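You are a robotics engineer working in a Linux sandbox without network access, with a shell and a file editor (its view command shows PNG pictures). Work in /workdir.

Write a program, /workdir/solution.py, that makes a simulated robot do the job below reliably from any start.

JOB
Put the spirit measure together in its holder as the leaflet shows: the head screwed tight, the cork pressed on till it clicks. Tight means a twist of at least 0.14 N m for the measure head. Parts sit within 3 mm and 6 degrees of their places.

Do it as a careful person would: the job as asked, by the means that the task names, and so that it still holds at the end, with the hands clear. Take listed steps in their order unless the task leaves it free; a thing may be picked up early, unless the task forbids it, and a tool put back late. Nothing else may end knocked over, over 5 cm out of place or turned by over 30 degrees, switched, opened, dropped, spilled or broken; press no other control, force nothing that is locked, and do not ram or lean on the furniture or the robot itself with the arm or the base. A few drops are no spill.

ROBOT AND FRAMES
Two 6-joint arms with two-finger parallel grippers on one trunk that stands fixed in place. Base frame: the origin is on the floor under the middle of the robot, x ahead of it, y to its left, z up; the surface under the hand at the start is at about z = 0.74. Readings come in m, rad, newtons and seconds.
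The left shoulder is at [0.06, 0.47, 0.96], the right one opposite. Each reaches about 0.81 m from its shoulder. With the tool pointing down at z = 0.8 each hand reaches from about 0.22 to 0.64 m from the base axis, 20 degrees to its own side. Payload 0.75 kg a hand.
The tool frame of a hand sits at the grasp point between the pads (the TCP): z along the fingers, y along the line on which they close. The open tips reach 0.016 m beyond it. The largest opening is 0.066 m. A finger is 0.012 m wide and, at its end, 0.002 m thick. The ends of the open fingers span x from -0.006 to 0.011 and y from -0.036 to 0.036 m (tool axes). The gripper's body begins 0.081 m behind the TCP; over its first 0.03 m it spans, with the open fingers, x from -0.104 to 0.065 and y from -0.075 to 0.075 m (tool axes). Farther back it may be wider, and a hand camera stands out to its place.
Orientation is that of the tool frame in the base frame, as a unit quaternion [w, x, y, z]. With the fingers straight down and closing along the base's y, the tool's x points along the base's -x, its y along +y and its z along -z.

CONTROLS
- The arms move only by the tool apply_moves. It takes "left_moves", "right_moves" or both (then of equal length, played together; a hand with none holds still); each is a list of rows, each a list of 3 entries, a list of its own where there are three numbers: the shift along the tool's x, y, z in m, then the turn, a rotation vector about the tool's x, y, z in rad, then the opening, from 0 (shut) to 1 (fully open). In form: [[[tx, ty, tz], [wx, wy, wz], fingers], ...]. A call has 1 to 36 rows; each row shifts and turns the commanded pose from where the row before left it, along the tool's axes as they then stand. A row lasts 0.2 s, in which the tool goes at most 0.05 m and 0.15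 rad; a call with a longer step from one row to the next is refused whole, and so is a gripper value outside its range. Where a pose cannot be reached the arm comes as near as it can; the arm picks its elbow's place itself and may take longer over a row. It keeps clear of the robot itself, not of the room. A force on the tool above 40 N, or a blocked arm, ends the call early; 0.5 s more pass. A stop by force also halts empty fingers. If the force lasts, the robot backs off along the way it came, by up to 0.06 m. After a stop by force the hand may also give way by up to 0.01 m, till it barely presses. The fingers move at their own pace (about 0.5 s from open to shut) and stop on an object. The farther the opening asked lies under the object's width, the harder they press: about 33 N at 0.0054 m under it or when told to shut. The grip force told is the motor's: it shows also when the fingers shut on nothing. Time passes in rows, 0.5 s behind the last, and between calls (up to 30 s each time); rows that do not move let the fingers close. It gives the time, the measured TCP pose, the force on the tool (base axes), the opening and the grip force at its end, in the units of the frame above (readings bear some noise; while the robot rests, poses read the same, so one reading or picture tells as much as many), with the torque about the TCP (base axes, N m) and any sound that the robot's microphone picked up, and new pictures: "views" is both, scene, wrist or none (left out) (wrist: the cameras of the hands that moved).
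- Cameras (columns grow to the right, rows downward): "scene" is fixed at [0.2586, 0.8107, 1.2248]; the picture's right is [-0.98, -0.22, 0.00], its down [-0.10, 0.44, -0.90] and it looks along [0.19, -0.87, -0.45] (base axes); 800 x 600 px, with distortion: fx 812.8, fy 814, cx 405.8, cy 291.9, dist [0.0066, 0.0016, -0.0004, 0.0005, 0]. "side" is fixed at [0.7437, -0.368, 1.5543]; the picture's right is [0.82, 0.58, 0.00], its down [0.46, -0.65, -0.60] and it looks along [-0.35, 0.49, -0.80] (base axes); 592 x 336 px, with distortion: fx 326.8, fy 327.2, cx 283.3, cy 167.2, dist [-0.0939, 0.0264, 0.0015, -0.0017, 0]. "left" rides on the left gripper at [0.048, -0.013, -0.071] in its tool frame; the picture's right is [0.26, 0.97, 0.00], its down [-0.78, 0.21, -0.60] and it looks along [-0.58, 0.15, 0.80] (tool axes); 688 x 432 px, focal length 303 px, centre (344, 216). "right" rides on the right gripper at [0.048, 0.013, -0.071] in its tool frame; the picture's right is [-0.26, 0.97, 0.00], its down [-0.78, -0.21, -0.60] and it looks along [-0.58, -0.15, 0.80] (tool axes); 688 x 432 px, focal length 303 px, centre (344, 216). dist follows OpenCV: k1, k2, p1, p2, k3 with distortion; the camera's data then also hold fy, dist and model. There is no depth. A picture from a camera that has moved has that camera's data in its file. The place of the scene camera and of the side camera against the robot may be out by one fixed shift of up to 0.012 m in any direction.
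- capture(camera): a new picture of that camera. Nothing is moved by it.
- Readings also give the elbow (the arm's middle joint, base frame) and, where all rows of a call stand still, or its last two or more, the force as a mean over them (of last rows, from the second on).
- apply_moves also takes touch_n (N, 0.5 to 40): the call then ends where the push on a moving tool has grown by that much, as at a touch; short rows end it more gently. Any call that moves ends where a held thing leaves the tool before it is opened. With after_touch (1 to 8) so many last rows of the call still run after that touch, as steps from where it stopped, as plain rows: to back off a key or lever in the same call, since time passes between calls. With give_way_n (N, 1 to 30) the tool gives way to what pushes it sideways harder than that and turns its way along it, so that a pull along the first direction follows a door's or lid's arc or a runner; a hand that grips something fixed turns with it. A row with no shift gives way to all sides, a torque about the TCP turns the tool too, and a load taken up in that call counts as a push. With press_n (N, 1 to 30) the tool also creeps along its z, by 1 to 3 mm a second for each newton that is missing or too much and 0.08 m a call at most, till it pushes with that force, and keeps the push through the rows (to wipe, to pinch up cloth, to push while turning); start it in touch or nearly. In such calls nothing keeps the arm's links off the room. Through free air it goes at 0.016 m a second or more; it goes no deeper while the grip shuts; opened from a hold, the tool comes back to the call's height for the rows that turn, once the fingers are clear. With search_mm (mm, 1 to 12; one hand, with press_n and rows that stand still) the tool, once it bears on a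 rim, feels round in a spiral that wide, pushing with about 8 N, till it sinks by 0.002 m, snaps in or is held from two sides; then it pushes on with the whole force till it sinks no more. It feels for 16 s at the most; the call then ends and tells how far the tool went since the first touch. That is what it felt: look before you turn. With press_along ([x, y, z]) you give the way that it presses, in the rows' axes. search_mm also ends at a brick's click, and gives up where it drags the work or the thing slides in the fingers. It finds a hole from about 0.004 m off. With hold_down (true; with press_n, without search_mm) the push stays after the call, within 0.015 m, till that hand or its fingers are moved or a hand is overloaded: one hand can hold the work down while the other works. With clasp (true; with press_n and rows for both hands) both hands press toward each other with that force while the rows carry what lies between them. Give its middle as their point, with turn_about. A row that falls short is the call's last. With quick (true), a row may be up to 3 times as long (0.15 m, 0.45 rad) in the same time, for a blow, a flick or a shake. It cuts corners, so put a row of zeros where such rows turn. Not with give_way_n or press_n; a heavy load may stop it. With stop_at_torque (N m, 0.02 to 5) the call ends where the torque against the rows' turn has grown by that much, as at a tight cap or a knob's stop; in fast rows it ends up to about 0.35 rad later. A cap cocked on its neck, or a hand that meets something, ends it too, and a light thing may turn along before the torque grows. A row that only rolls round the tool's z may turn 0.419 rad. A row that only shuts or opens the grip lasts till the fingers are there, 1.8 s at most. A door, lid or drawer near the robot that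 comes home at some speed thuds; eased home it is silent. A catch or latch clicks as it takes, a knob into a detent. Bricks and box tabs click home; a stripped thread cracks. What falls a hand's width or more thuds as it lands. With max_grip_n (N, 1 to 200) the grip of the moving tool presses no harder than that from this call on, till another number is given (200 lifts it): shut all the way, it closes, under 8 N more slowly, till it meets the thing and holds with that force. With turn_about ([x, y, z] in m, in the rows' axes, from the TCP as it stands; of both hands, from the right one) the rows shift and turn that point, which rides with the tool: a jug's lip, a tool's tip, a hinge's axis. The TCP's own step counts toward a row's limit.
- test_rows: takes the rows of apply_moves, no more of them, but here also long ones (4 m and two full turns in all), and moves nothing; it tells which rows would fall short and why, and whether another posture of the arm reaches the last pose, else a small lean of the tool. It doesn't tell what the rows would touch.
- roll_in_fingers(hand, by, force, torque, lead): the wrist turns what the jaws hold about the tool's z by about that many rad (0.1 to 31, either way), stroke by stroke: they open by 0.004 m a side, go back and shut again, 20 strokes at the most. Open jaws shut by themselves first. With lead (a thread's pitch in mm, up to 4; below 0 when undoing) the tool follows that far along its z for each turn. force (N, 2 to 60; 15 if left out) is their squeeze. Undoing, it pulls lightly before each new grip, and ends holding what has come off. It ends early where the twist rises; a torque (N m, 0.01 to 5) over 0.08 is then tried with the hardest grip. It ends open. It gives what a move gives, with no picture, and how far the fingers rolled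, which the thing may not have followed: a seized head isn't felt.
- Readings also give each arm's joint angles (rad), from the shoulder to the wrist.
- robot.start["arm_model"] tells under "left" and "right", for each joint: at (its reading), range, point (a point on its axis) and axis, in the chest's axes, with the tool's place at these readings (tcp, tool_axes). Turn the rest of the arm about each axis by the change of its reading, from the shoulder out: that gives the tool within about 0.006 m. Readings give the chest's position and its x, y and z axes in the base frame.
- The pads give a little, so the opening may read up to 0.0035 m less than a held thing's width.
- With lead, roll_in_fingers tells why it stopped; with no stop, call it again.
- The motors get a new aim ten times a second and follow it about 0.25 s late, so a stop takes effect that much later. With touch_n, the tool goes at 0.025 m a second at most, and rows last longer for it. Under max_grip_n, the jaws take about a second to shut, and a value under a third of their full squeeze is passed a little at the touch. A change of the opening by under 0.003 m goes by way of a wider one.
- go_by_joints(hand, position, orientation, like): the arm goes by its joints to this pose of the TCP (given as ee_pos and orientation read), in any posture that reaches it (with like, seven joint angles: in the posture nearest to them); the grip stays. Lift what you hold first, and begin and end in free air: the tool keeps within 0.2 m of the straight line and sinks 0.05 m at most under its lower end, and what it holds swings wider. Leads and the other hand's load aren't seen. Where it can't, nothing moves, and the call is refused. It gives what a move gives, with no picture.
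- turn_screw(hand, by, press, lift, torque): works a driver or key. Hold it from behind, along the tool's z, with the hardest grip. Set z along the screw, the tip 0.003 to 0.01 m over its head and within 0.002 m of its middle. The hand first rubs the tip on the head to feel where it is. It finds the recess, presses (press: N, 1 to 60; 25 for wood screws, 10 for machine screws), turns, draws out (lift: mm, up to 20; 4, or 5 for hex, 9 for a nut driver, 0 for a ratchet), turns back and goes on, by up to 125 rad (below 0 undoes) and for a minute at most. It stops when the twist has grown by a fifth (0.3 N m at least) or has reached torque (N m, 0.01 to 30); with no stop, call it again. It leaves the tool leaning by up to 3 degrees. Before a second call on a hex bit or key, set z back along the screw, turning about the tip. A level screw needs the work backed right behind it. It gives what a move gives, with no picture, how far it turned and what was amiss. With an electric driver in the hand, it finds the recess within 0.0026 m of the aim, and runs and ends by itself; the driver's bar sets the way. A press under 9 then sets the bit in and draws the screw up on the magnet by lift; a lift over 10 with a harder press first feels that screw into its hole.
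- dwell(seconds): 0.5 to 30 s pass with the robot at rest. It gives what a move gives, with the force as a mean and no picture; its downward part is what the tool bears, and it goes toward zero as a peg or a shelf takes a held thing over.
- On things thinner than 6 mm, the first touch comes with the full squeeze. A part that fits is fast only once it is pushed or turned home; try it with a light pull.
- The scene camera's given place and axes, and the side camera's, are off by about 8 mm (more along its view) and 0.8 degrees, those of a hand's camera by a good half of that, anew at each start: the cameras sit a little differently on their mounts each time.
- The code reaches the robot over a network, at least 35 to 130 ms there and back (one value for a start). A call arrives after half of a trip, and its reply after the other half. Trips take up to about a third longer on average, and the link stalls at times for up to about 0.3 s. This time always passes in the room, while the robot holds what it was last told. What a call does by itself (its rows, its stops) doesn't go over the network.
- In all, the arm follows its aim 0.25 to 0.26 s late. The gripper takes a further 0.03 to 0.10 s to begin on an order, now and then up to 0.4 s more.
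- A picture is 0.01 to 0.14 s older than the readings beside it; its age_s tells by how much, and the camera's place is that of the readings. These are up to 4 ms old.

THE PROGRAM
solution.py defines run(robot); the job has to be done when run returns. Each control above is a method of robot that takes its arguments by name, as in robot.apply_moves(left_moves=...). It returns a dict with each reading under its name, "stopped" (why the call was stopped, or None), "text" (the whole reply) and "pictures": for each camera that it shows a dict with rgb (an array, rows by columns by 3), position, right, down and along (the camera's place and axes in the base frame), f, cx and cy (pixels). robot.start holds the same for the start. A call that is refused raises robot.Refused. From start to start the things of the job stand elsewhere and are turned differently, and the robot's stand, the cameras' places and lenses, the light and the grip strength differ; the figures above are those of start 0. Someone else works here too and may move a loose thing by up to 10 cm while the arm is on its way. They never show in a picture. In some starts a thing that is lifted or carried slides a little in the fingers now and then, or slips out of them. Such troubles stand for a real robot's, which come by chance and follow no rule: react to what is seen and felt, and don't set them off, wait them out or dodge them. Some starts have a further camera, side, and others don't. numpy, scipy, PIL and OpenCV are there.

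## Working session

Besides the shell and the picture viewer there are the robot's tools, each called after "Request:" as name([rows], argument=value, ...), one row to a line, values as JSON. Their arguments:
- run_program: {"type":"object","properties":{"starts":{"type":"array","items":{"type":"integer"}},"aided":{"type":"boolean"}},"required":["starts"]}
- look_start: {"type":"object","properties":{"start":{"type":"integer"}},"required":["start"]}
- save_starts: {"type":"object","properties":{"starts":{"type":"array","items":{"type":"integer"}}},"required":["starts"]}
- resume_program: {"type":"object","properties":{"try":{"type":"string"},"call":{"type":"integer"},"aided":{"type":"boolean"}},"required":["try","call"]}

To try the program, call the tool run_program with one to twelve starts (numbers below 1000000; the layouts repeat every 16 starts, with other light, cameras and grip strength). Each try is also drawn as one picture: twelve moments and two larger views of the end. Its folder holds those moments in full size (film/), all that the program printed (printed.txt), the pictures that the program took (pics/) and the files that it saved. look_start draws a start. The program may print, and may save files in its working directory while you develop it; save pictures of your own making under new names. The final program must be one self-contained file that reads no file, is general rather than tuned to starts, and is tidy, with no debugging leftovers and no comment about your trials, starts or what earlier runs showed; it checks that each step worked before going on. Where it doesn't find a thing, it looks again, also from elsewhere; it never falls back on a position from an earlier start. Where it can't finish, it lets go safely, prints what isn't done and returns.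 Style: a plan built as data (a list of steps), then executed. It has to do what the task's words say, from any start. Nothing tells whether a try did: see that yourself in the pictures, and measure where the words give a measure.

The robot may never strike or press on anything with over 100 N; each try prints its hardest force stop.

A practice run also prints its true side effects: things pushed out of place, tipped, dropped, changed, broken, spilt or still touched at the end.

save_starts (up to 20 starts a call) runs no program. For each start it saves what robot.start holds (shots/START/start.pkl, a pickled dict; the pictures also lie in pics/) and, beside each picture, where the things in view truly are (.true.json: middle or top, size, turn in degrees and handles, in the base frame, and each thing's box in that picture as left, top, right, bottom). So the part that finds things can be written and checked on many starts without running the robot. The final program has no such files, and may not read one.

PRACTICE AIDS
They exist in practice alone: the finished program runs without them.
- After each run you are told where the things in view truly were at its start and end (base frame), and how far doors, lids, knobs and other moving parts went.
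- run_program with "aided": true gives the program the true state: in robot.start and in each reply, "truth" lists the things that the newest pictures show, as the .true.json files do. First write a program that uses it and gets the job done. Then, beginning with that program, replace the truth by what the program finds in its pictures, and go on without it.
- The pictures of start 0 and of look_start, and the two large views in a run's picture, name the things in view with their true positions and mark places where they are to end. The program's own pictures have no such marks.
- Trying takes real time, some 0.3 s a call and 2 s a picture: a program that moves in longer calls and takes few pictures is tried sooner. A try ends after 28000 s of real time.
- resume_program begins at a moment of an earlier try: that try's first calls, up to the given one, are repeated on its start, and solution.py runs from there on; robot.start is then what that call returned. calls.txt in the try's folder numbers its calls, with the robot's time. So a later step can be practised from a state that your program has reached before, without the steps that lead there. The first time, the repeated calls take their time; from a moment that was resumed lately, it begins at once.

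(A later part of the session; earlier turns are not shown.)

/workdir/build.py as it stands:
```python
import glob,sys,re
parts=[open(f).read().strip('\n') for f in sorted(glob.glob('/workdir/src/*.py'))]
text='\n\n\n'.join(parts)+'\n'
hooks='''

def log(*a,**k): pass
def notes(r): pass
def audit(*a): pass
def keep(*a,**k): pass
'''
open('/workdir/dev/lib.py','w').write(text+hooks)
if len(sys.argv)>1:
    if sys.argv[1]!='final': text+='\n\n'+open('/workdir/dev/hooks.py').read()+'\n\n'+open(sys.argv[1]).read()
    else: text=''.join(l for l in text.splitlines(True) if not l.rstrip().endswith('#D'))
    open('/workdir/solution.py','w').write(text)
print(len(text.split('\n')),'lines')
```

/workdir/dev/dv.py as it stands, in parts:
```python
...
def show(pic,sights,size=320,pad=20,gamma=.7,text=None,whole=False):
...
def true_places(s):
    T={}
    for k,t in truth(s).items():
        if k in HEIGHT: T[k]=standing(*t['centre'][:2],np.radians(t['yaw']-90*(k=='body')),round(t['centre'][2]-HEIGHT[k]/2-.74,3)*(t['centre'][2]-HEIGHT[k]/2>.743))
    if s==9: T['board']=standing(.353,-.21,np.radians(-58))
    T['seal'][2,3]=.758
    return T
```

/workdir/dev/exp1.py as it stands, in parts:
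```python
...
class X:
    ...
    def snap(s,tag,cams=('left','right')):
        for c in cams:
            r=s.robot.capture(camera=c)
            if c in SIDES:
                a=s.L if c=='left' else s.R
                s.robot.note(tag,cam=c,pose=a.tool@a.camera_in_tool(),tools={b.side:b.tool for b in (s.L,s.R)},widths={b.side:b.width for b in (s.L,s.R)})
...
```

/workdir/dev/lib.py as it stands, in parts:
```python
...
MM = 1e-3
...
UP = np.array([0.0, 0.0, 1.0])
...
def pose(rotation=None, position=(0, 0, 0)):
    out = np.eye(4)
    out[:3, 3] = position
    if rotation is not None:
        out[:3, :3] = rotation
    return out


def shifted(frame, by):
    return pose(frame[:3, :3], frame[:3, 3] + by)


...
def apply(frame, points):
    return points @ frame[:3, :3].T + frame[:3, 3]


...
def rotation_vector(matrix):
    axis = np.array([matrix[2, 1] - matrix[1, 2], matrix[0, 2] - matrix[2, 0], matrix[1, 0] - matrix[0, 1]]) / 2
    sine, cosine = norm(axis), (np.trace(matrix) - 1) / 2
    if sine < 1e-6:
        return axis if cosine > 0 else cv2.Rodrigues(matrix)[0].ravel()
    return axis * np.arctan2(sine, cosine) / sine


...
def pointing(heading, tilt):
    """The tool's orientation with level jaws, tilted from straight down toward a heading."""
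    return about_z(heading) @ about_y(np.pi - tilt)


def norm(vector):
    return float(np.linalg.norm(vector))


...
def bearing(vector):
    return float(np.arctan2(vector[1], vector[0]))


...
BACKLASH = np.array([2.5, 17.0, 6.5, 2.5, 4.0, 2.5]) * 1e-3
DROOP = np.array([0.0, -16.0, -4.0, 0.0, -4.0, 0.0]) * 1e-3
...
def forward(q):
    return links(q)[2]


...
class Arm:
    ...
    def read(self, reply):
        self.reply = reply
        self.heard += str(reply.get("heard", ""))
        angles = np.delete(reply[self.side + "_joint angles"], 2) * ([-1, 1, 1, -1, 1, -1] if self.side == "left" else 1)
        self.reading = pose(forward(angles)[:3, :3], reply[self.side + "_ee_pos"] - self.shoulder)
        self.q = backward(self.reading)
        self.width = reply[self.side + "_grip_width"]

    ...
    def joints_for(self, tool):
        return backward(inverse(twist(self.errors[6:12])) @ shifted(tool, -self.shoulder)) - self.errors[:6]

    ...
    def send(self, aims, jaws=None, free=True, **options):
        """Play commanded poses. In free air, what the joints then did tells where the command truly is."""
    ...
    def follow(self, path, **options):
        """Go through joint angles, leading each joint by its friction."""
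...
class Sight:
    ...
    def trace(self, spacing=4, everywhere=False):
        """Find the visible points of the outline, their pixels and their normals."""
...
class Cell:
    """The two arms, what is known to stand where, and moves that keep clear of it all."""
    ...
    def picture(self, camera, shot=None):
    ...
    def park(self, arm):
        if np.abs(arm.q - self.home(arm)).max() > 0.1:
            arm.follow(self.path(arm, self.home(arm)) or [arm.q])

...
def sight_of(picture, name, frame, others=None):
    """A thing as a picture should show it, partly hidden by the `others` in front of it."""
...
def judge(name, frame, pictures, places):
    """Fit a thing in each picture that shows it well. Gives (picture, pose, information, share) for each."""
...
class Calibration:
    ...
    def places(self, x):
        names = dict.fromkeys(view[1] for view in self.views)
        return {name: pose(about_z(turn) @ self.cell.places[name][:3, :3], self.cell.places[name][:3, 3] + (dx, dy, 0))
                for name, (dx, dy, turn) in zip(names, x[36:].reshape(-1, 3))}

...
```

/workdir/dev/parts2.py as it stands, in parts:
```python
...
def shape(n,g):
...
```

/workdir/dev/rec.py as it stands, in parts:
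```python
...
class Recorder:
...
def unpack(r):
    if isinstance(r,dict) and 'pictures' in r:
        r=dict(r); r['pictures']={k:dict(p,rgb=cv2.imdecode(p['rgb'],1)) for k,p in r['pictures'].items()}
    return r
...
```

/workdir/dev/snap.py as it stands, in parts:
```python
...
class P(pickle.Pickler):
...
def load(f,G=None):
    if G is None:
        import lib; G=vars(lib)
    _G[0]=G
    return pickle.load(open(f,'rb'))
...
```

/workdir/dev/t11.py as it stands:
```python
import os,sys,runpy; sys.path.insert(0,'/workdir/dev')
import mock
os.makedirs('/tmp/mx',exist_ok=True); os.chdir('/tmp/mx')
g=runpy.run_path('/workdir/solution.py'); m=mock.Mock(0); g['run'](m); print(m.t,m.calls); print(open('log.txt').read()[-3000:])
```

```bash
cd /workdir; cat runs/026_start0/log.txt
```

```text
posture [  0.9   0.9   0.9   0.2   0.7  -0.4]
still q [  0.0   0.0   0.0   0.0   0.0   0.0] x [  0.0   0.0   0.0] F [ -0.2   1.8   2.0] M [ -1.5   0.6   0.4]
still q [  0.3   0.1   0.1   0.1   0.1  -2.0] x [ -0.2   0.1  -0.1] F [  1.9   2.1   0.7] M [ -1.1   0.6   0.2]
still q [  0.2   0.1   0.3   0.2  -0.0  -2.0] x [ -0.2   0.1  -0.2] F [  1.6   2.5   1.1] M [ -1.1   0.7   0.3]
still q [  0.2   0.1   0.3   0.2  -0.0  -2.0] x [ -0.2   0.1  -0.2] F [  1.0   0.8   1.5] M [ -0.9   0.6  -0.2]
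still q [  0.2  -0.3   1.2   0.2  -1.0  -2.0] x [ -0.2   0.0  -0.2] F [  1.3   0.5   0.8] M [ -1.2   0.3   0.1]
still q [  0.2  -0.2   1.3   0.2  -1.0  -2.0] x [ -0.2   0.0  -0.3] F [  0.4   1.6   1.4] M [ -1.0   0.5   0.4]
x   0.2 q [  0.1  -0.0   1.1   0.2  -1.2  -2.0] x [ -0.1   0.0  -0.3] F [  0.6   1.0   0.7] M [ -1.1   0.4  -0.1]
x   0.4 q [  0.2   0.1   0.9   0.2  -1.4  -2.0] x [ -0.1   0.1  -0.3] F [  0.8   0.8   0.2] M [ -0.2   0.2  -0.1]
x   0.6 q [ -0.1   0.0   1.0   2.1  -1.4  -2.0] x [ -0.1   0.1  -0.2] F [  0.3   0.2   0.8] M [ -0.4  -0.4   0.3]
x   0.8 q [ -0.1   0.0   1.0   2.1  -1.4  -2.0] x [ -0.1   0.1  -0.2] F [  0.5   0.3   0.0] M [  0.0  -0.3  -0.1]
x   1.0 q [ -0.2  -0.0   0.4   2.3  -1.5  -2.0] x [  0.0   0.2   0.1] F [ -5.0  -6.4  -1.1] M [  1.1  -1.0  -0.4]
x   1.2 q [ -0.2   0.2  -0.8   2.2  -1.1  -2.0] x [  0.1   0.3   0.4] F [ -5.5  -5.6  -0.8] M [  1.0  -1.1  -0.7]
x   1.4 q [ -0.7   0.4  -1.9   2.2  -0.1  -2.0] x [  0.4   0.2   0.6] F [ -4.1  -4.6  -1.8] M [  0.9  -1.1  -0.5]
x   1.2 q [ -0.7   0.9  -3.3   2.1   0.5  -2.0] x [  0.5   0.3   0.8] F [ -3.8  -3.6  -1.1] M [  0.7  -1.4  -0.3]
x   1.0 q [ -0.7   0.9  -3.7   2.1   0.1  -2.0] x [  0.6   0.4   1.0] F [ -2.5  -2.8  -0.9] M [  0.7  -0.9  -0.2]
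x   0.8 q [ -0.7   0.4  -3.8   2.2   0.3  -2.0] x [  0.6   0.4   1.4] F [ -2.4  -3.2   0.6] M [  0.8  -0.6  -0.1]
x   0.6 q [ -0.6   0.3  -3.7   2.2   0.5  -2.0] x [  0.5   0.4   1.4] F [  2.5   2.1   0.5] M [ -0.1  -0.3   0.1]
x   0.4 q [ -0.6   0.1  -3.1   2.1   0.7  -2.0] x [  0.4   0.3   1.2] F [  3.8   4.8   0.9] M [ -1.3   0.8   0.5]
x   0.2 q [ -0.5   0.0  -2.0   2.2   0.0  -2.0] x [  0.3   0.3   0.9] F [  2.5   3.5   1.0] M [ -1.0   0.7   0.5]
x   0.0 q [ -0.7   0.3  -1.5   2.1   0.3  -2.0] x [  0.3   0.1   0.5] F [  3.2   3.3   0.3] M [ -0.8   0.9  -0.1]
x  -0.2 q [ -0.4  -0.3   7.2   2.1  -2.9  -2.0] x [ -0.5  -0.8  -2.4] F [  5.8   6.3   1.3] M [ -1.5   1.2   0.4]
x  -0.4 q [ -0.3  -0.2   7.4   2.1  -2.8  -2.0] x [ -0.6  -0.8  -2.6] F [  5.4   6.1   0.6] M [ -1.3   1.2   0.7]
x  -0.6 q [ -0.2  -0.5   8.4   2.2  -3.4  -2.0] x [ -0.7  -0.8  -2.7] F [  3.7   4.2   0.7] M [ -0.4   0.4   0.1]
x  -0.8 q [ -0.1  -0.6   8.5   2.2  -3.2  -2.0] x [ -0.8  -0.8  -2.7] F [  2.8   2.7   0.1] M [ -0.7   0.7   0.3]
x  -1.0 q [ -0.0  -0.8   8.7   2.2  -3.0  -2.0] x [ -0.9  -0.8  -2.7] F [  3.3   3.4   0.0] M [ -0.7   0.4   0.3]
x  -1.2 q [  0.2  -1.0   9.7   2.3  -4.9  -2.0] x [ -0.9  -0.7  -2.7] F [  5.3   6.0   1.8] M [ -1.4   1.0   0.6]
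x  -1.4 q [  0.6  -1.0  10.4   2.3  -4.9  -2.0] x [ -1.2  -0.6  -3.0] F [  3.9   6.0   0.8] M [ -1.2   1.1   0.8]
x  -1.2 q [  0.8  -1.7  12.1   2.4  -6.8  -2.0] x [ -1.3  -0.6  -3.1] F [  3.7   5.8   1.1] M [ -1.4   1.1   0.2]
x  -1.0 q [  0.9  -1.4  11.2   2.4  -6.0  -2.0] x [ -1.4  -0.5  -3.0] F [ -1.6  -1.1  -0.6] M [  0.4  -0.5   0.1]
x  -0.8 q [  1.0  -1.5  11.0   2.4  -6.1  -2.0] x [ -1.4  -0.4  -2.8] F [ -1.3  -1.4  -0.7] M [  0.3  -0.4   0.3]
x  -0.6 q [  1.0  -1.4  10.0   2.5  -5.1  -2.0] x [ -1.4  -0.3  -2.6] F [  0.0  -0.8  -0.3] M [  0.2  -0.6   0.3]
x  -0.4 q [  1.1  -1.8  10.3   2.1  -4.7  -2.0] x [ -1.5  -0.4  -2.5] F [ -0.7  -0.6  -0.6] M [  0.4  -0.2   0.2]
x  -0.2 q [  1.2  -2.2  11.0   2.1  -5.8  -2.0] x [ -1.5  -0.4  -2.4] F [  1.5   2.6   0.7] M [ -0.1   0.1   0.0]
x   0.0 q [  1.2  -2.2  11.0   2.1  -5.8  -2.0] x [ -1.5  -0.4  -2.4] F [  1.9   1.4   0.3] M [ -0.5   0.3   0.1]
y   0.2 q [  1.2  -2.2  11.0   2.1  -5.8  -2.0] x [ -1.5  -0.4  -2.4] F [  1.3   1.4   0.0] M [ -0.2   0.1   0.3]
y   0.4 q [  0.9  -2.0  10.1   2.5  -4.6  -2.0] x [ -1.4  -0.4  -2.2] F [ -2.4  -3.0  -1.8] M [  0.4  -1.2  -0.1]
y   0.6 q [  1.0  -1.8   8.6   2.5  -5.1  -2.0] x [ -1.2  -0.1  -1.7] F [ -3.1  -4.1  -1.2] M [  0.7  -0.9  -0.5]
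y   0.8 q [  1.0  -2.0   8.2   2.5  -5.4  -2.0] x [ -1.1   0.0  -1.4] F [ -2.6  -1.8  -0.8] M [  0.5  -0.8  -0.1]
y   1.0 q [  1.1  -2.1   3.2   2.5  -2.5  -2.0] x [ -0.9   0.5   0.5] F [ -2.8  -3.4  -0.2] M [  0.9  -0.5  -0.6]
y   1.2 q [  1.1  -2.1   3.2   2.5  -2.5  -2.0] x [ -0.9   0.5   0.5] F [ -1.0  -0.9  -0.7] M [  0.5  -0.2   0.2]
y   1.4 q [  1.1  -2.1   2.3   2.5  -2.4   0.0] x [ -0.8   0.6   0.8] F [ -4.7  -7.2  -2.2] M [  1.4  -0.6  -0.8]
y   1.2 q [  1.0  -1.9   1.4   2.5  -3.2   0.0] x [ -0.5   0.8   1.2] F [ -4.2  -6.1  -1.4] M [  1.6  -0.6  -0.3]
y   1.0 q [  1.1  -1.8   0.3   2.1  -2.6   0.0] x [ -0.5   0.9   1.5] F [ -3.9  -5.6  -1.0] M [  1.4  -0.1  -0.3]
y   0.8 q [  1.3  -1.8   0.1   2.0  -2.8   0.0] x [ -0.5   1.0   1.6] F [ -3.4  -2.6  -0.4] M [  1.1  -0.3   0.0]
y   0.6 q [  1.3  -1.3  -0.9   2.0  -2.8   0.0] x [ -0.4   1.2   1.7] F [ -2.2  -3.1  -0.4] M [  0.7  -0.7  -0.6]
y   0.4 q [  1.1  -1.8   2.3   2.1  -2.7   0.0] x [ -0.7   0.6   0.7] F [  4.9   5.8   1.4] M [ -0.9   0.3   0.3]
y   0.2 q [  1.0  -1.8   3.0   2.1  -3.0   0.0] x [ -0.7   0.5   0.4] F [  4.0   4.3   1.0] M [ -0.8   0.5   0.6]
y   0.0 q [  1.0  -1.8   3.4   2.0  -2.7   0.0] x [ -0.8   0.4   0.2] F [  3.2   4.5  -1.0] M [ -0.6   0.5  -0.3]
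y  -0.2 q [  1.2  -1.9   3.7   2.1  -2.3  -2.0] x [ -1.0   0.4   0.1] F [  2.3   2.9   0.4] M [ -0.6   0.3   0.2]
y  -0.4 q [  1.1  -2.1   4.7   2.5  -2.9  -2.0] x [ -1.0   0.3  -0.1] F [  3.5   4.5   0.3] M [ -0.9   0.5   0.1]
y  -0.6 q [  1.0  -2.2   5.0   2.4  -2.7  -2.0] x [ -1.0   0.2  -0.2] F [  2.2   2.9   0.4] M [ -1.0   0.1  -0.3]
y  -0.8 q [  0.3  -2.6   9.1   4.2  -2.9  -4.0] x [ -1.3  -0.5  -1.6] F [  4.4   5.4   0.6] M [ -1.2   0.9   0.4]
y  -1.0 q [  0.3  -2.5  10.2   4.2  -2.9  -4.0] x [ -1.4  -0.7  -2.1] F [  4.1   6.4   2.1] M [ -1.6   0.3   0.5]
y  -1.2 q [  0.3  -3.1  12.5   4.2  -4.4  -5.0] x [ -1.5  -0.9  -2.5] F [  3.2   3.2   0.1] M [ -1.4   0.8   0.5]
y  -1.4 q [  0.3  -3.3  12.8   4.2  -4.7  -5.0] x [ -1.5  -0.9  -2.5] F [  2.9   2.7   0.9] M [ -1.3   0.1   0.2]
y  -1.2 q [  0.1  -3.3  12.9   4.1  -4.6  -5.0] x [ -1.4  -1.0  -2.5] F [  2.2   2.8  -0.2] M [ -1.3   0.1   0.3]
y  -1.0 q [ -0.0  -3.5  13.1   4.1  -4.4  -5.0] x [ -1.4  -1.1  -2.5] F [  2.9   2.2  -0.9] M [ -1.3   0.6   0.8]
y  -0.8 q [ -0.2  -3.5  13.1   4.0  -4.3  -5.0] x [ -1.3  -1.2  -2.5] F [  2.0   3.0   0.1] M [ -1.0   0.0   0.5]
y  -0.6 q [ -0.3  -3.8  13.8   4.1  -5.3  -5.0] x [ -1.2  -1.2  -2.5] F [  1.4   2.1   1.4] M [ -0.8   0.2   0.0]
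y  -0.4 q [ -0.4  -3.9  14.0   4.0  -5.1  -5.0] x [ -1.2  -1.3  -2.5] F [  1.4   2.4  -0.4] M [ -1.0   0.3   0.3]
y  -0.2 q [ -0.4  -3.5  12.8   4.0  -4.6  -5.0] x [ -1.1  -1.2  -2.3] F [ -1.1  -1.7  -0.6] M [ -0.4  -0.5  -0.1]
y   0.0 q [ -0.5  -3.7  12.6   4.0  -4.7  -5.0] x [ -1.0  -1.2  -2.1] F [ -1.1  -0.9  -0.5] M [ -0.1  -0.3   0.1]
ry   2.0 q [ -0.7  -4.1  12.2   3.9  -4.8  -5.0] x [ -0.8  -1.2  -1.6] F [  0.0  -0.6  -0.7] M [  0.1   0.1  -0.1]
ry   4.0 q [ -0.1  -4.0   6.1  -3.0   2.9   1.0] x [ -0.7  -1.4  -0.3] F [ -4.1  -4.5  -1.7] M [  1.3  -1.0  -0.1]
ry   6.0 q [ -0.0  -4.0   5.5  -2.9   2.4   1.0] x [ -0.6  -1.2   0.0] F [ -3.6  -4.0  -1.1] M [  0.9  -0.8  -0.2]
ry   8.0 q [ -0.3  -3.4   3.6  -3.0   4.1   1.0] x [ -0.4  -1.2   0.2] F [ -4.3  -5.4  -0.5] M [  0.8  -0.4  -0.1]
ry  10.0 q [  0.0  -2.8 -10.2  -4.9  19.7   5.0] x [ -0.7  -0.7   3.7] F [ -6.3  -8.5  -2.1] M [  1.5  -0.8  -0.3]
ry  12.0 q [  0.1  -2.8 -10.8  -4.8  19.2   5.0] x [ -0.6  -0.5   4.0] F [ -5.8  -6.1  -0.2] M [  1.7  -0.5  -0.6]
ry  14.0 q [  0.2  -2.7 -11.5  -4.8  19.4   5.0] x [ -0.6  -0.4   4.2] F [ -5.3  -6.8  -1.0] M [  1.4  -0.9  -0.2]
ry  12.0 q [ -0.0  -2.4 -12.2  -4.8  19.4   5.0] x [ -0.4  -0.4   4.3] F [ -4.9  -4.6  -0.5] M [  1.6  -0.5  -0.3]
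ry  10.0 q [  0.4  -2.0 -13.3  -6.7  19.9   5.0] x [ -0.4  -0.3   4.4] F [ -4.3  -3.9   0.2] M [  0.8  -0.9  -0.2]
ry   8.0 q [  0.3  -1.9 -14.1  -6.7  21.2   5.0] x [ -0.4  -0.3   4.5] F [ -3.9  -5.5  -0.6] M [  0.8  -0.7  -0.3]
ry   6.0 q [  0.3  -1.3 -15.3  -6.8  21.5   5.0] x [ -0.3  -0.2   4.5] F [ -4.4  -4.6  -0.3] M [  1.5  -1.0   0.0]
ry   4.0 q [  0.4  -1.2 -15.5  -6.7  21.3   5.0] x [ -0.3  -0.1   4.6] F [ -3.5  -3.8  -1.3] M [  0.8  -0.7  -0.3]
ry   2.0 q [ -0.2  -1.4  -7.2   2.2   6.8  -2.0] x [  0.0   0.6   3.3] F [  4.2   3.5   0.9] M [ -1.8   0.7   0.5]
ry   0.0 q [ -0.1  -1.6  -6.0   2.1   5.9  -2.0] x [ -0.1   0.5   3.0] F [  3.9   5.1   1.0] M [ -1.4   0.5   0.3]
ry  -2.0 q [ -0.0  -2.2  -4.3   2.2   6.0  -2.0] x [ -0.4   0.3   2.7] F [  2.6   3.5   1.6] M [ -1.5   0.9   0.4]
ry  -4.0 q [ -0.0  -1.9  -4.2   2.2   5.9  -2.0] x [ -0.4   0.3   2.5] F [  2.0   3.0  -0.1] M [ -1.8   0.8   0.6]
ry  -6.0 q [ -0.0  -1.8  -4.2   2.2   5.9  -2.0] x [ -0.4   0.3   2.4] F [ -1.1  -1.3  -1.0] M [  0.4   0.0   0.0]
ry  -8.0 q [  0.3  -1.7  -2.3   7.2  -0.4  -5.0] x [ -0.5   1.1   2.4] F [  4.4   4.1   1.3] M [ -1.6   0.8   0.3]
ry -10.0 q [  0.3  -1.9  -1.0   7.2  -0.9  -5.0] x [ -0.6   1.0   2.1] F [  3.8   4.0   1.3] M [ -1.5   1.0   0.7]
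ry -12.0 q [ -0.3  -2.1   6.7   9.2  -4.9  -7.0] x [ -0.9   0.2  -0.5] F [  5.1   5.8   1.1] M [ -1.9   0.6   0.5]
ry -14.0 q [ -0.5  -2.1  15.4  11.1 -17.2 -12.0] x [ -0.5   0.1  -2.6] F [  4.7   6.2   1.0] M [ -1.8   1.0   0.4]
ry -12.0 q [  0.1  -2.8  22.2  12.1 -21.8 -16.0] x [ -1.2  -0.2  -4.4] F [  5.8   7.0   0.8] M [ -2.0   0.9   0.5]
ry -10.0 q [  0.1  -3.3  23.4  12.2 -22.2 -16.0] x [ -1.3  -0.3  -4.5] F [  4.0   6.1   0.0] M [ -1.5   1.3   0.4]
ry  -8.0 q [  0.1  -3.6  23.8   9.1 -22.4  -4.0] x [ -1.0  -0.6  -4.6] F [  2.2   1.6   0.5] M [  0.3   0.4   0.1]
ry  -6.0 q [  0.2  -3.7  23.9   9.2 -22.2  -4.0] x [ -1.1  -0.6  -4.6] F [  2.1   2.1  -0.9] M [  0.4   0.3   0.0]
ry  -4.0 q [ -0.0  -2.8  14.0   2.1  -7.5   1.0] x [ -0.9  -1.1  -3.0] F [ -4.4  -5.5  -1.5] M [  1.5  -1.0  -0.4]
ry  -2.0 q [  0.0  -3.0  12.8   2.1  -6.7   1.0] x [ -0.9  -1.0  -2.5] F [ -4.8  -4.8  -1.5] M [  1.6  -0.6  -0.4]
ry   0.0 q [  0.1  -3.9  12.8   2.2  -6.2   1.0] x [ -1.0  -1.0  -1.9] F [ -4.1  -4.4  -2.1] M [  1.0  -0.2  -0.4]
rz   2.0 q [  0.1  -3.6  11.5   2.1  -5.7   1.0] x [ -0.9  -0.9  -1.6] F [ -4.1  -4.6  -1.6] M [  1.5  -1.0  -0.3]
rz   4.0 q [  0.2  -3.6  10.9   2.2  -6.2   1.0] x [ -0.8  -0.7  -1.3] F [ -4.2  -4.7  -1.3] M [  1.1  -0.7  -0.2]
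rz   6.0 q [  0.1  -3.4   9.3   2.2  -4.9   1.0] x [ -0.7  -0.6  -0.9] F [ -3.2  -4.7  -0.9] M [  0.9  -0.7  -0.4]
rz   8.0 q [  0.2  -3.0   8.8   2.2  -5.5   1.0] x [ -0.6  -0.4  -0.9] F [ -2.3  -3.8  -0.5] M [  0.8  -0.1  -0.4]
rz  10.0 q [  0.2  -3.3   8.7   2.2  -5.4   1.0] x [ -0.6  -0.4  -0.7] F [ -0.8   0.1   0.7] M [  0.3   0.2   0.1]
rz  12.0 q [  0.1  -3.0   7.8   2.1  -4.6  12.0] x [ -0.6  -0.4  -0.6] F [ -3.2  -3.4  -0.8] M [  1.0  -1.0  -0.2]
rz  14.0 q [  0.1  -3.2   7.8   2.1  -4.6  12.0] x [ -0.6  -0.4  -0.5] F [ -3.2  -2.9  -1.0] M [  1.1  -0.9  -0.3]
rz  12.0 q [ -0.2  -3.0   7.4   2.1  -5.1  12.0] x [ -0.3  -0.4  -0.4] F [ -1.4  -2.6  -1.2] M [  0.7  -1.0   0.0]
rz  10.0 q [ -0.2  -2.8   6.4  -1.9  -4.0  12.0] x [  0.1  -0.7  -0.4] F [ -0.9  -1.9  -1.7] M [  1.0  -0.4  -0.1]
rz   8.0 q [ -0.1  -2.6   5.5  -1.9  -3.1  12.0] x [  0.0  -0.6  -0.2] F [ -2.1  -1.9  -0.8] M [  1.0  -0.6  -0.5]
rz   6.0 q [ -0.0  -2.4   4.9  -1.8  -2.1  12.0] x [ -0.1  -0.6  -0.2] F [ -3.5  -4.0  -0.8] M [  1.7  -0.9  -0.3]
rz   4.0 q [  0.7  -3.3   3.3  -4.7   0.8  15.0] x [ -0.4  -0.6   0.6] F [ -5.2  -6.7  -2.3] M [  1.9  -1.2  -0.2]
rz   2.0 q [  0.0  -2.4  -1.4  -2.9   4.6   5.0] x [ -0.1  -0.4   1.6] F [ -2.8  -2.0  -0.4] M [  0.2  -0.5   0.0]
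rz   0.0 q [  0.0  -2.7  -1.4  -2.9   4.7   5.0] x [ -0.1  -0.4   1.8] F [ -2.7  -3.0  -0.3] M [  0.7  -0.9  -0.6]
rz  -2.0 q [ -0.0  -2.3  -2.4  -2.9   5.0   5.0] x [  0.0  -0.3   1.9] F [ -3.2  -3.5  -0.2] M [  0.7  -0.4  -0.1]
rz  -4.0 q [ -0.0  -2.7  -1.2  -4.9   4.6   5.0] x [  0.1  -0.6   1.7] F [  3.8   4.5   0.9] M [ -1.1   1.2   0.5]
rz  -6.0 q [  0.1  -2.5  -1.0  -4.9   4.7   5.0] x [  0.0  -0.6   1.4] F [  3.9   3.1   0.4] M [ -0.9   1.2   0.3]
rz  -8.0 q [  0.2  -2.7   0.0  -4.8   4.0   5.0] x [ -0.1  -0.6   1.2] F [  2.6   3.1   0.6] M [ -0.9   1.2   0.0]
rz -10.0 q [  0.3  -2.7   0.4  -2.8   4.3  -5.0] x [ -0.4  -0.5   1.1] F [  1.0   2.5   0.9] M [ -0.2  -0.4  -0.1]
rz -12.0 q [  0.7  -2.3  -0.3  -2.6   3.6  -5.0] x [ -0.5  -0.1   1.2] F [  2.6   1.6   0.2] M [ -0.4  -0.2  -0.1]
rz -14.0 q [  0.7  -2.5   0.1  -2.6   4.0  -5.0] x [ -0.6  -0.2   1.1] F [  0.8   1.1   0.5] M [ -0.2  -0.1  -0.1]
rz -12.0 q [  0.8  -2.7   1.0  -2.6   3.1  -7.0] x [ -0.6  -0.2   1.0] F [  0.5   1.4   0.3] M [ -0.2  -0.2   0.1]
rz -10.0 q [  0.7  -2.4   0.1  -2.6   3.9  -7.0] x [ -0.6  -0.2   1.0] F [ -3.2  -2.8  -1.0] M [  0.9  -1.3  -0.4]
rz  -8.0 q [  0.8  -2.5  -0.1  -2.6   3.8  -7.0] x [ -0.6  -0.1   1.2] F [ -2.5  -3.2   0.1] M [  0.7  -0.7   0.5]
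rz  -6.0 q [  0.7  -2.5  -0.3  -2.6   3.6  -7.0] x [ -0.5  -0.1   1.3] F [ -2.1  -2.8  -0.6] M [  0.7  -0.4  -0.3]
rz  -4.0 q [  0.4  -2.4   4.8  -2.7  -5.3   0.0] x [  0.2  -0.2   0.2] F [  4.8   4.5   1.8] M [ -1.0   1.4   0.4]
rz  -2.0 q [  0.4  -2.7   6.0  -2.8  -6.2   0.0] x [  0.1  -0.3   0.0] F [  4.2   4.9   1.7] M [ -1.0   1.3   0.6]
rz   0.0 q [  0.6  -3.1   7.4  -2.7  -7.1   0.0] x [  0.0  -0.3  -0.2] F [  3.8   3.1   0.6] M [ -0.8   1.3   0.1]
```

```bash
cd /workdir; cat > dev/tail6.py <<'E'
RESET=np.array([6,28,14,12,12,12])*1e-3
def land(self,tool,point,within,run_in):
    end,top=self.joints_for(tool),self.joints_for(shifted(tool,UP*run_in))
    way=np.sign(end-top); last=forward(end+DROOP+way*BACKLASH)
    aims=[forward(top+DROOP-way*RESET)]*2+[shifted(last,UP*run_in*k/4) for k in (4,3,2,1,0)]
    offset=UP*0.0; out=[]
    for attempt in range(7):
        self.send([shifted(aim,offset) for aim in aims],free=False)
        miss=apply(tool,point)-apply(self.tool,point); out.append('%.1f,%.1f,%.1f'%tuple(-miss*1e3))
        if norm(miss[:2])<within*(1+attempt/10) and abs(miss[2])<2*MM: break
        offset=offset+miss*(1 if attempt==0 else 0.8)
    log('  land',' '.join(out),'rot',rotation_vector(self.tool[:3,:3]@tool[:3,:3].T)*1e3)
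def run(robot):
    robot=rec.Recorder(robot); cell=Cell(robot); l,r=cell.arms
    np.set_printoptions(precision=1,suppress=True,linewidth=220,formatter={'float':lambda v:'%5.1f'%v})
    cell.park(l); a=r; point=np.array([0.003,0,0.02])
    for tilt,xy,turn in ((0.73,(0.48,0.08),0.2),(0.3,(0.46,-0.1),0.2),(0.6,(0.5,-0.03),-0.7),(0.35,(0.44,0.04),0.6),(0.73,(0.45,-0.08),0.9),(0.2,(0.5,-0.02),-0.3)):
        tool=pose(pointing(bearing(np.r_[xy,0]-a.shoulder)+turn,tilt),(*xy,0.90)); goal=a.joints_for(shifted(tool,UP*.015))
        a.follow([a.q+(goal-a.q)*k/10 for k in range(1,11)]); log('posture',a.q)
        for rep,run_in in enumerate((0.008,0.008,0.014)):
            t=shifted(tool,np.array([1.3,-0.7,0])*MM*rep); land(a,t,point,0.45*MM,run_in); out=[]
            for k in range(7):
                a.send([shifted(a.aim,-UP*2*MM)],free=False); out.append('%.1f,%.1f,%.1f'%tuple((apply(a.tool,point)-apply(t,point))*1e3))
            log('     down',' '.join(out))
E
cd /workdir; python build.py dev/tail6.py; cd dev; timeout 200 python t11.py | cut -c1-200 | tail -8
```

```text
2067 lines
posture [  0.8   1.1   0.3  -0.1   1.6   0.3]
  land 0.4,-1.0,-0.8 -1.1,-2.4,-1.7 -1.8,-2.0,-0.9 -1.8,-2.1,-0.7 -1.9,-2.0,-0.6 -1.9,-2.0,-0.7 -1.9,-2.0,-0.7 rot [ -6.8   5.1  -2.3]
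     down -1.6,-1.7,-2.6 -1.3,-1.4,-4.5 -1.0,-1.0,-6.4 -0.7,-0.8,-8.3 -0.4,-0.5,-10.2 -0.2,-0.1,-12.2 0.1,0.2,-14.1
  land -1.7,0.6,-0.5 -2.2,-1.8,-2.2 -2.2,-2.2,-1.0 -2.1,-2.2,-0.8 -2.1,-2.2,-0.7 -2.1,-2.2,-0.7 -2.1,-2.2,-0.7 rot [ -7.0   4.3   3.8]
     down -1.8,-1.9,-2.6 -1.5,-1.5,-4.5 -1.3,-1.4,-6.4 -1.0,-0.9,-8.3 -0.7,-0.6,-10.3 -0.4,-0.3,-12.2 -0.1,-0.2,-14.1
  land -2.1,-0.3,-4.7 -3.2,-2.4,1.5 -2.5,-2.4,-0.4 -2.4,-2.5,-0.6 -2.4,-2.4,-0.8 -2.4,-2.4,-0.8 -2.3,-2.5,-0.7 rot [ -6.6   4.8   4.0]
     down -2.1,-2.2,-2.6 -1.8,-1.9,-4.5 -1.5,-1.6,-6.4 -1.2,-1.3,-8.3 -0.9,-1.0,-10.2 -0.6,-0.7,-12.2 -0.4,-0.5,-14.1
```

Request:
run_program(starts=[0])

```text
start 0: the program crashed; ended at 295 s after 215 calls; force stops 0; side effects: none; picture: runs/027_start0/film.png
truly, at the start (base frame, m): measure body middle [0.409, 0.341, 0.787], turned -67.0 degrees; measure spring middle [0.558, 0.085, 0.751], turned 25.0 degrees; brass plunger middle [0.582, -0.217, 0.763], turned -53.0 degrees; red seal middle [0.395, -0.237, 0.76], turned -103.0 degrees; clear chamber middle [0.614, 0.22, 0.758], turned -66.0 degrees; measure head middle [0.389, 0.236, 0.765], turned 154.0 degrees; tapered cork middle [0.536, -0.01, 0.752], turned 179.0 degrees; draining board middle [0.409, -0.177, 0.751], turned -103.0 degrees
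truly, at the end (base frame, m): measure body middle [0.409, 0.341, 0.787], turned -67.0 degrees; measure spring middle [0.558, 0.085, 0.751], turned 25.0 degrees; brass plunger middle [0.582, -0.217, 0.763], turned -53.0 degrees; red seal middle [0.395, -0.237, 0.76], turned -103.0 degrees; clear chamber middle [0.614, 0.22, 0.758], turned -66.0 degrees; measure head middle [0.389, 0.236, 0.765], turned 154.0 degrees; tapered cork middle [0.536, -0.01, 0.752], turned 179.0 degrees; draining board middle [0.409, -0.177, 0.751], turned -103.0 degrees; leaflet middle [0.78, 0.072, 0.873], turned -92.0 degrees
dev limit
```

```bash
cd /workdir; cat runs/027_start0/log.txt
```

```text
posture [  0.9   0.9   0.9   0.2   0.7  -0.4]
  land -0.1,2.0,1.3 -0.4,-0.8,-3.8 -0.0,-1.2,0.5 1.4,1.0,1.7 1.2,-1.3,-0.6 0.8,-1.0,-0.2 -0.4,0.4,1.0 rot [  4.0  -0.8   0.8]
     down -0.5,0.2,-0.2 -0.5,-0.5,-2.3 -0.7,-0.3,-7.4 -0.4,0.1,-7.6 -0.3,0.2,-10.2 -0.4,0.6,-11.9 -0.3,0.7,-13.8
  land -0.8,0.9,-0.9 0.9,-0.1,1.3 1.1,-1.2,-2.3 0.9,0.1,1.4 -0.3,-0.3,-1.4 rot [  1.7   1.1  -1.2]
     down -0.3,-0.4,-1.8 0.3,-0.1,-3.8 0.2,-0.4,-5.3 -0.2,-0.6,-8.0 -0.2,-0.6,-10.6 0.1,-0.1,-11.8 0.0,-0.2,-14.8
  land 0.6,-0.1,-1.6 1.1,0.2,1.7 0.5,-0.4,0.4 -0.8,-0.1,0.6 -1.0,0.2,0.4 -0.7,0.2,-2.9 0.9,0.5,2.4 rot [  4.5  -2.6   3.0]
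     down 0.5,0.3,0.0 0.5,0.4,-2.3 0.9,0.3,-3.5 0.3,0.1,-7.4 0.8,0.0,-11.2 1.2,0.4,-12.1 1.5,0.7,-12.5
posture [  0.7   0.5   1.3   0.1   1.0  -0.3]
  land 1.8,-1.8,4.1 0.4,0.5,1.0 -0.7,0.2,-1.1 0.1,0.1,0.0 rot [  6.1  -8.6  -8.7]
     down 0.1,0.3,-1.8 -0.5,-0.1,-4.2 -0.2,0.2,-6.3 0.0,0.3,-7.7 -0.1,0.1,-9.9 -0.4,-0.2,-11.6 -0.5,-0.1,-13.0
  land 0.7,-0.7,4.1 0.4,-0.4,0.5 0.5,0.0,-0.7 0.8,-0.8,0.4 -0.3,-0.3,0.0 rot [  5.2  -7.2  -6.2]
     down -0.5,-0.1,-3.3 0.1,0.2,-4.0 -0.1,0.1,-6.2 -0.1,0.4,-8.5 -0.4,0.1,-10.9 -0.1,0.2,-12.2 -0.4,-0.1,-14.5
  land 1.0,-0.4,4.0 0.8,-0.4,-0.2 0.5,-0.5,0.7 -0.4,-0.5,0.2 -0.5,0.3,0.3 rot [  6.0  -7.3  -1.5]
     down -0.3,0.3,-3.1 -0.1,0.6,-4.1 -0.7,0.3,-6.7 -0.3,0.2,-8.8 -0.6,0.4,-10.5 -0.5,0.3,-13.1 0.1,0.9,-15.4
posture [  0.9   0.7   1.0  -0.5   1.0   1.0]
  land 1.5,-0.1,-0.0 -0.2,0.6,1.1 -0.1,-0.1,-0.6 rot [ -0.6   3.5  -5.0]
     down -0.3,-0.5,-3.3 -0.3,-0.8,-4.6 -0.3,-1.1,-6.4 -0.5,-1.0,-9.1 -0.3,-0.9,-11.1 -0.7,-1.1,-12.4 -0.6,-1.2,-14.2
  land 1.5,-0.1,-0.8 -0.3,-0.5,0.7 0.0,-0.4,-0.8 rot [ -2.9   3.2 -10.2]
     down 0.3,-0.3,-2.1 0.3,-0.0,-5.4 0.7,0.8,-6.6 -0.1,-0.1,-9.6 0.2,0.4,-9.7 0.1,0.3,-12.2 0.2,-0.2,-13.5
  land -0.4,0.4,-0.2 0.5,0.8,0.9 0.9,-0.7,-0.6 0.4,-1.4,0.3 0.9,-0.5,-0.1 -0.5,0.2,-1.5 rot [ -2.3   7.3  -6.4]
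     down -0.7,-0.1,-4.0 -0.7,-0.3,-5.6 -0.4,0.3,-6.1 -0.5,-0.1,-8.3 -0.6,-0.1,-10.3 -0.7,-0.1,-12.0 -0.7,-0.3,-13.5
posture [  0.9   1.0   0.5   0.2   1.4  -0.7]
  land 0.3,-0.1,-3.0 0.6,0.9,5.4 0.1,-0.9,-2.4 -0.1,0.4,4.1 -0.1,-0.9,-4.3 1.4,0.8,4.7 0.3,-0.1,-4.3 rot [ -2.2  -1.1   2.2]
     down 0.2,-0.7,-6.7 0.4,-0.2,-6.5 0.1,-0.4,-9.3 0.5,0.0,-9.6 -0.6,-1.0,-15.5 -0.6,-0.9,-15.2 0.1,-0.5,-15.8
  land 0.1,0.8,-3.0 0.6,0.7,3.6 -0.1,-0.8,-2.9 0.1,0.6,1.7 -0.1,-0.8,-0.9 0.2,0.2,1.9 rot [  1.1  -0.3   1.1]
     down -0.0,-0.1,-1.3 0.5,0.3,-0.9 -0.1,-0.3,-5.8 -0.0,-0.3,-5.5 0.7,0.6,-5.9 1.0,0.7,-7.0 1.1,0.9,-8.3
  land 0.4,1.0,0.4 -0.1,-0.7,-2.9 0.4,-0.1,-1.1 rot [  0.1  -0.6   4.3]
     down 0.5,-0.2,-1.9 -0.2,-0.8,-5.1 0.4,-0.3,-5.3 0.9,-0.1,-5.1 1.4,0.3,-6.6 1.6,0.3,-7.7 1.8,0.5,-7.6
posture [  0.6   0.5   1.4   0.8   1.0  -1.5]
  land 2.4,-1.8,4.6 -0.3,1.9,-0.5 -0.9,-0.3,-0.6 -0.2,-0.5,0.0 rot [  2.6 -10.7  -5.9]
     down -0.1,-0.6,-2.5 0.2,-0.4,-4.2 0.3,-0.2,-6.0 0.7,0.1,-8.1 0.6,-0.0,-9.9 0.2,-0.2,-11.9 -0.2,-0.2,-14.2
  land 0.7,0.5,3.6 0.4,-1.2,-0.2 1.0,0.1,-0.2 0.5,-1.8,0.7 -1.5,2.3,0.3 -0.4,1.1,-0.6 0.7,-1.3,0.8 rot [  4.1 -11.4  -2.5]
     down 1.1,-1.5,-1.7 1.3,-1.0,-4.6 1.4,-1.0,-6.3 1.1,-1.1,-9.3 1.7,-0.7,-9.7 1.8,-0.7,-12.4 1.8,-0.7,-13.5
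  land 2.8,-1.2,3.2 0.1,-0.0,-0.2 rot [  4.8 -10.1   0.2]
     down 0.0,-0.2,-2.3 -0.2,-0.2,-3.7 -0.2,0.1,-6.4 -0.1,0.2,-8.0 -0.4,0.0,-9.3 0.0,0.4,-12.1 -0.2,-0.0,-13.0
posture [  0.8   1.1   0.2  -0.1   1.6   0.3]
STOP right None ['right hand out of reach, approached as far as the arm can: row 3 (row 3: the arm is stretched; short by 0.009 m and 0.017 rad)']
STOP right None ['right hand out of reach, approached as far as the arm can: row 3 (row 3: the arm is stretched; short by 0.009 m and 0.017 rad)']
STOP right None ['right hand out of reach, approached as far as the arm can: row 3 (row 3: the arm is stretched; short by 0.009 m and 0.017 rad)']
STOP right None ['right hand out of reach, approached as far as the arm can: row 2 (row 2: the arm is stretched; short by 0.027 m and 0.017 rad)']
STOP right None ['right hand out of reach, approached as far as the arm can: row 1 (row 1: the arm is stretched; short by 0.023 m and 0.017 rad)']
STOP right None ['right hand out of reach, approached as far as the arm can: row 1 (row 1: the arm is stretched; short by 0.014 m and 0.017 rad)']
  land -0.2,-2.7,0.8 -2.7,-2.4,20.3 1.5,2.7,-3.9 -3.2,1.4,-28.9 -4.7,-0.0,0.7 -1.4,-2.4,11.6 -0.8,-2.8,14.2 rot [  0.5 -10.7  10.2]
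     down -0.8,-3.1,13.6 -0.7,-3.0,13.6 -1.1,-3.6,0.2 -2.3,-4.9,-15.7 -3.6,-6.2,-18.8 -3.0,-5.7,-20.6 -3.6,-6.2,-23.8
STOP right None ['right hand out of reach, approached as far as the arm can: row 1 (row 1: the arm is stretched; short by 0.035 m and 0.017 rad)']
STOP right None ['right hand out of reach, approached as far as the arm can: row 1 (row 1: the arm is stretched; short by 0.023 m and 0.017 rad)']
STOP right None ['right hand out of reach, approached as far as the arm can: row 1 (row 1: the arm is stretched; short by 0.015 m and 0.017 rad)']
STOP right None ['right hand out of reach, approached as far as the arm can: row 1 (row 1: the arm is stretched; short by 0.01 m and 0.017 rad)']
STOP right None ['right hand out of reach, approached as far as the arm can: row 1 (row 1: the arm is stretched; short by 0.013 m and 0.017 rad)']
STOP right None ['right hand out of reach, approached as far as the arm can: row 1 (row 1: the arm is stretched; short by 0.02 m and 0.017 rad)']
  land -2.5,-1.5,-8.4 -2.9,-2.3,-0.1 -2.4,-2.8,10.7 -1.2,-3.8,12.2 -1.2,-3.8,12.0 -0.7,-3.1,11.7 0.3,-3.0,9.3 rot [  0.8 -10.5   4.4]
     down -1.6,-6.0,-18.9 -1.4,-5.7,-18.2 -1.7,-5.8,-20.8 -1.6,-6.0,-22.1 -1.5,-5.8,-21.8 -1.2,-5.5,-25.1 -1.8,-6.1,-29.3
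STOP right None ['right hand out of reach, approached as far as the arm can: row 3 (row 3: the arm is stretched; short by 0.009 m and 0.017 rad)']
```

```bash
cd /workdir/dev; cat t6.py | head -40; cat snap.py | head -50; ls ../runs/024_start37/keep | head; cat ../runs/024_start37/calls.txt | sed -n 1,62p | grep -c capture
```

```text
from dv import *
import sys,lib
def align(A,B):
    a,b=A.mean(0),B.mean(0); th=np.arctan2(np.cross(np.c_[A-a,0*A[:,0]],np.c_[B-b,0*B[:,0]])[:,2].sum(),((A-a)*(B-b)).sum()); return (A-a)@about_z(th)[:2,:2].T+b-B,a-b
OUT={}
for s in map(int,sys.argv[1:]):
    c,P=survey(s); T=true_places(s); t0=time.time(); C=Calibration(c)
    for p in P[:12]:
        seen=see_holder(p,c.places['holder'],.01); C.views.append((p,'holder',seen[0],whitener(seen[1])))
    for a in c.arms: C.fingers[a]=see_fingers(a,[v.masked(robot=False) for v in C.views_of(a)[-4:]])
    C.solve(); [p.update() for p in P]; Q=[P[2],P[8]]+P[12:20]; out=[]
    for n in SEARCH_ORDER:
        sc,F=search(n,upright_rests(n),LEAFLET_TILES if n=='leaflet' else TILES,Q,c.places); c.places[n]=F; out.append(f'{n[:3]}{sc*100:.0f}')
    N=[n for n in RADIUS if not(n=='body' and s in(3,8))]
    def rep():
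        d,o=align(np.array([c.places[n][:2,3] for n in N]),np.array([T[n][:2,3] for n in N])); return f'{(np.linalg.norm(d,axis=1)*1e3).round(1)} off {(o*1e3).round()}'
    r0=rep()
    for n in c.places:
        if n!='leaflet': C.add_landmark(n,Q)
    C.solve(); [p.update() for p in P]
    print(s,' '.join(out),r0,'->',rep(),'%.0fs'%(time.time()-t0),flush=True)
    OUT[s]=dict(places=c.places,errors=[a.errors for a in c.arms],depth=[(n,norm(seen[:3,3])/norm((inverse(p.pose)@c.places[n])[:3,3])) for p,n,seen,w in C.views])
    pickle.dump(OUT[s],open(f'/tmp/surv{s}.pkl','wb'))
"""dev only: light pickles of the program's state"""
import pickle,glob,cv2,numpy as np,sys,io
def _make(cls): return _G[0][cls].__new__(_G[0][cls])
_G=[None]
def _setpic(o,st):
    o.__dict__.update(st); o.image=cv2.imdecode(st['image'],-1).astype(np.float32)/64; o.cover=cv2.imdecode(st['cover'],-1).astype(np.float32)/7000; o.cover[o.cover>8.9]=9; o.maps={}
def _set(o,st): o.__dict__.update(st)
class P(pickle.Pickler):
    def reducer_override(s,o):
        n=type(o).__name__
        if isinstance(o,type) or n not in ('Picture','Arm','Cell','Choice','Part'): return NotImplemented
        st=dict(o.__dict__)
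        if n=='Picture':
            st['image']=cv2.imencode('.png',(np.round(o.image*4)*16).astype(np.uint16))[1]; st['cover']=cv2.imencode('.png',(o.cover*7000).astype(np.uint16))[1]; st['maps']={}
            return _make,(n,),st,None,None,_setpic
        if 'robot' in st: st['robot']=None
        if n=='Arm':
            st['reply']={k:v for k,v in o.reply.items() if k not in('pictures','truth')}
            if not s.full: st['view']=None
        return _make,(n,),st,None,None,_set
def dump(o,f):
    with open(f,'wb') as h: p=P(h); p.full='check' in f; p.dump(o)
def load(f,G=None):
    if G is None:
        import lib; G=vars(lib)
    _G[0]=G
    return pickle.load(open(f,'rb'))
def checkpoint(t,start,G):
    import re
    for lg in sorted(glob.glob('/workdir/runs/*/log.txt'),reverse=True):
        for m in re.finditer(r'CHECK step (\d+) call \d+ t ([\d.]+)',open(lg).read()):
            if abs(float(m[2])-t)<.5:
                D=load(glob.glob(lg[:-7]+f'keep/*_check_{m[1]}.pkl')[-1],G)
                if all(np.linalg.norm(np.subtract(D['cell'].arms[0].reply[k+'_ee_pos'],start[k+'_ee_pos']))<.004 for k in('left','right')): return D
    raise SystemExit('no checkpoint')
001_check_1.pkl
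002_check_2.pkl
003_sight_up_body.pkl
004_sight_up_body.pkl
005_observe_body.pkl
006_observe_body.pkl
007_observe_body.pkl
008_observe_body.pkl
009_check_3.pkl
27
```

```bash
cd /workdir; python build.py >/dev/null; cd dev; cat > sp1.py <<'E'
from dv import *
import snap,re,sys,os
def load_survey(d):
    D=snap.load(glob.glob(d+'/keep/*_check_1.pkl')[0]); c=D['cell']; L=rec.load(d); P=[]; c.robot=None
    for n,k,r in L[:D['n']+1]:
        if n in('apply_moves','start'):
            for a in c.arms: a.read(r)
        if n=='capture': P.append(c.picture(k['camera'],rec.unpack(r)['pictures'][k['camera']]))
    return c,P
def true_spring(d,c):
    s=int(d.split('start')[1]); T=true_places(s)
    off=np.median([(c.places[n]-T[n])[:3,3] for n in ('head','cork','plunger','chamber') if n in c.places],0)*(1,1,0)
    return shifted(T['spring'],off)
if __name__=='__main__':
    d='../runs/'+sys.argv[1]; c,P=load_survey(d); F=true_spring(d,c); print(len(P),F[:3,3],c.places['spring'][:3,3])
    ims=[]
    for i,p in enumerate(P):
        s=sight_of(p,'spring',F,c.places).trace()
        if len(s.points)>3:
            v=judge('spring',F,[p],{k:v for k,v in c.places.items() if k!='spring'})
            im=show(p,[sight_of(p,'spring',F,c.places)],200,25,text='%d %.2f d%.2f'%(i,v[0][3] if v else -1,norm(p.pose[:3,3]-F[:3,3]))); ims.append(im)
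    from PIL import Image
    H=max(i.shape[0] for i in ims); ims=[np.pad(i,((0,H-i.shape[0]),(0,200-min(200,i.shape[1])),(0,0)))[:,:200] for i in ims]
    while len(ims)%6: ims.append(ims[0]*0)
    Image.fromarray(np.vstack([np.hstack(ims[k:k+6]) for k in range(0,len(ims),6)])).save('../pics/a.png')
E
python sp1.py 024_start37
```

```text
26 [0.5738 0.0082 0.74  ] [0.4265 0.0975 0.7457]
```

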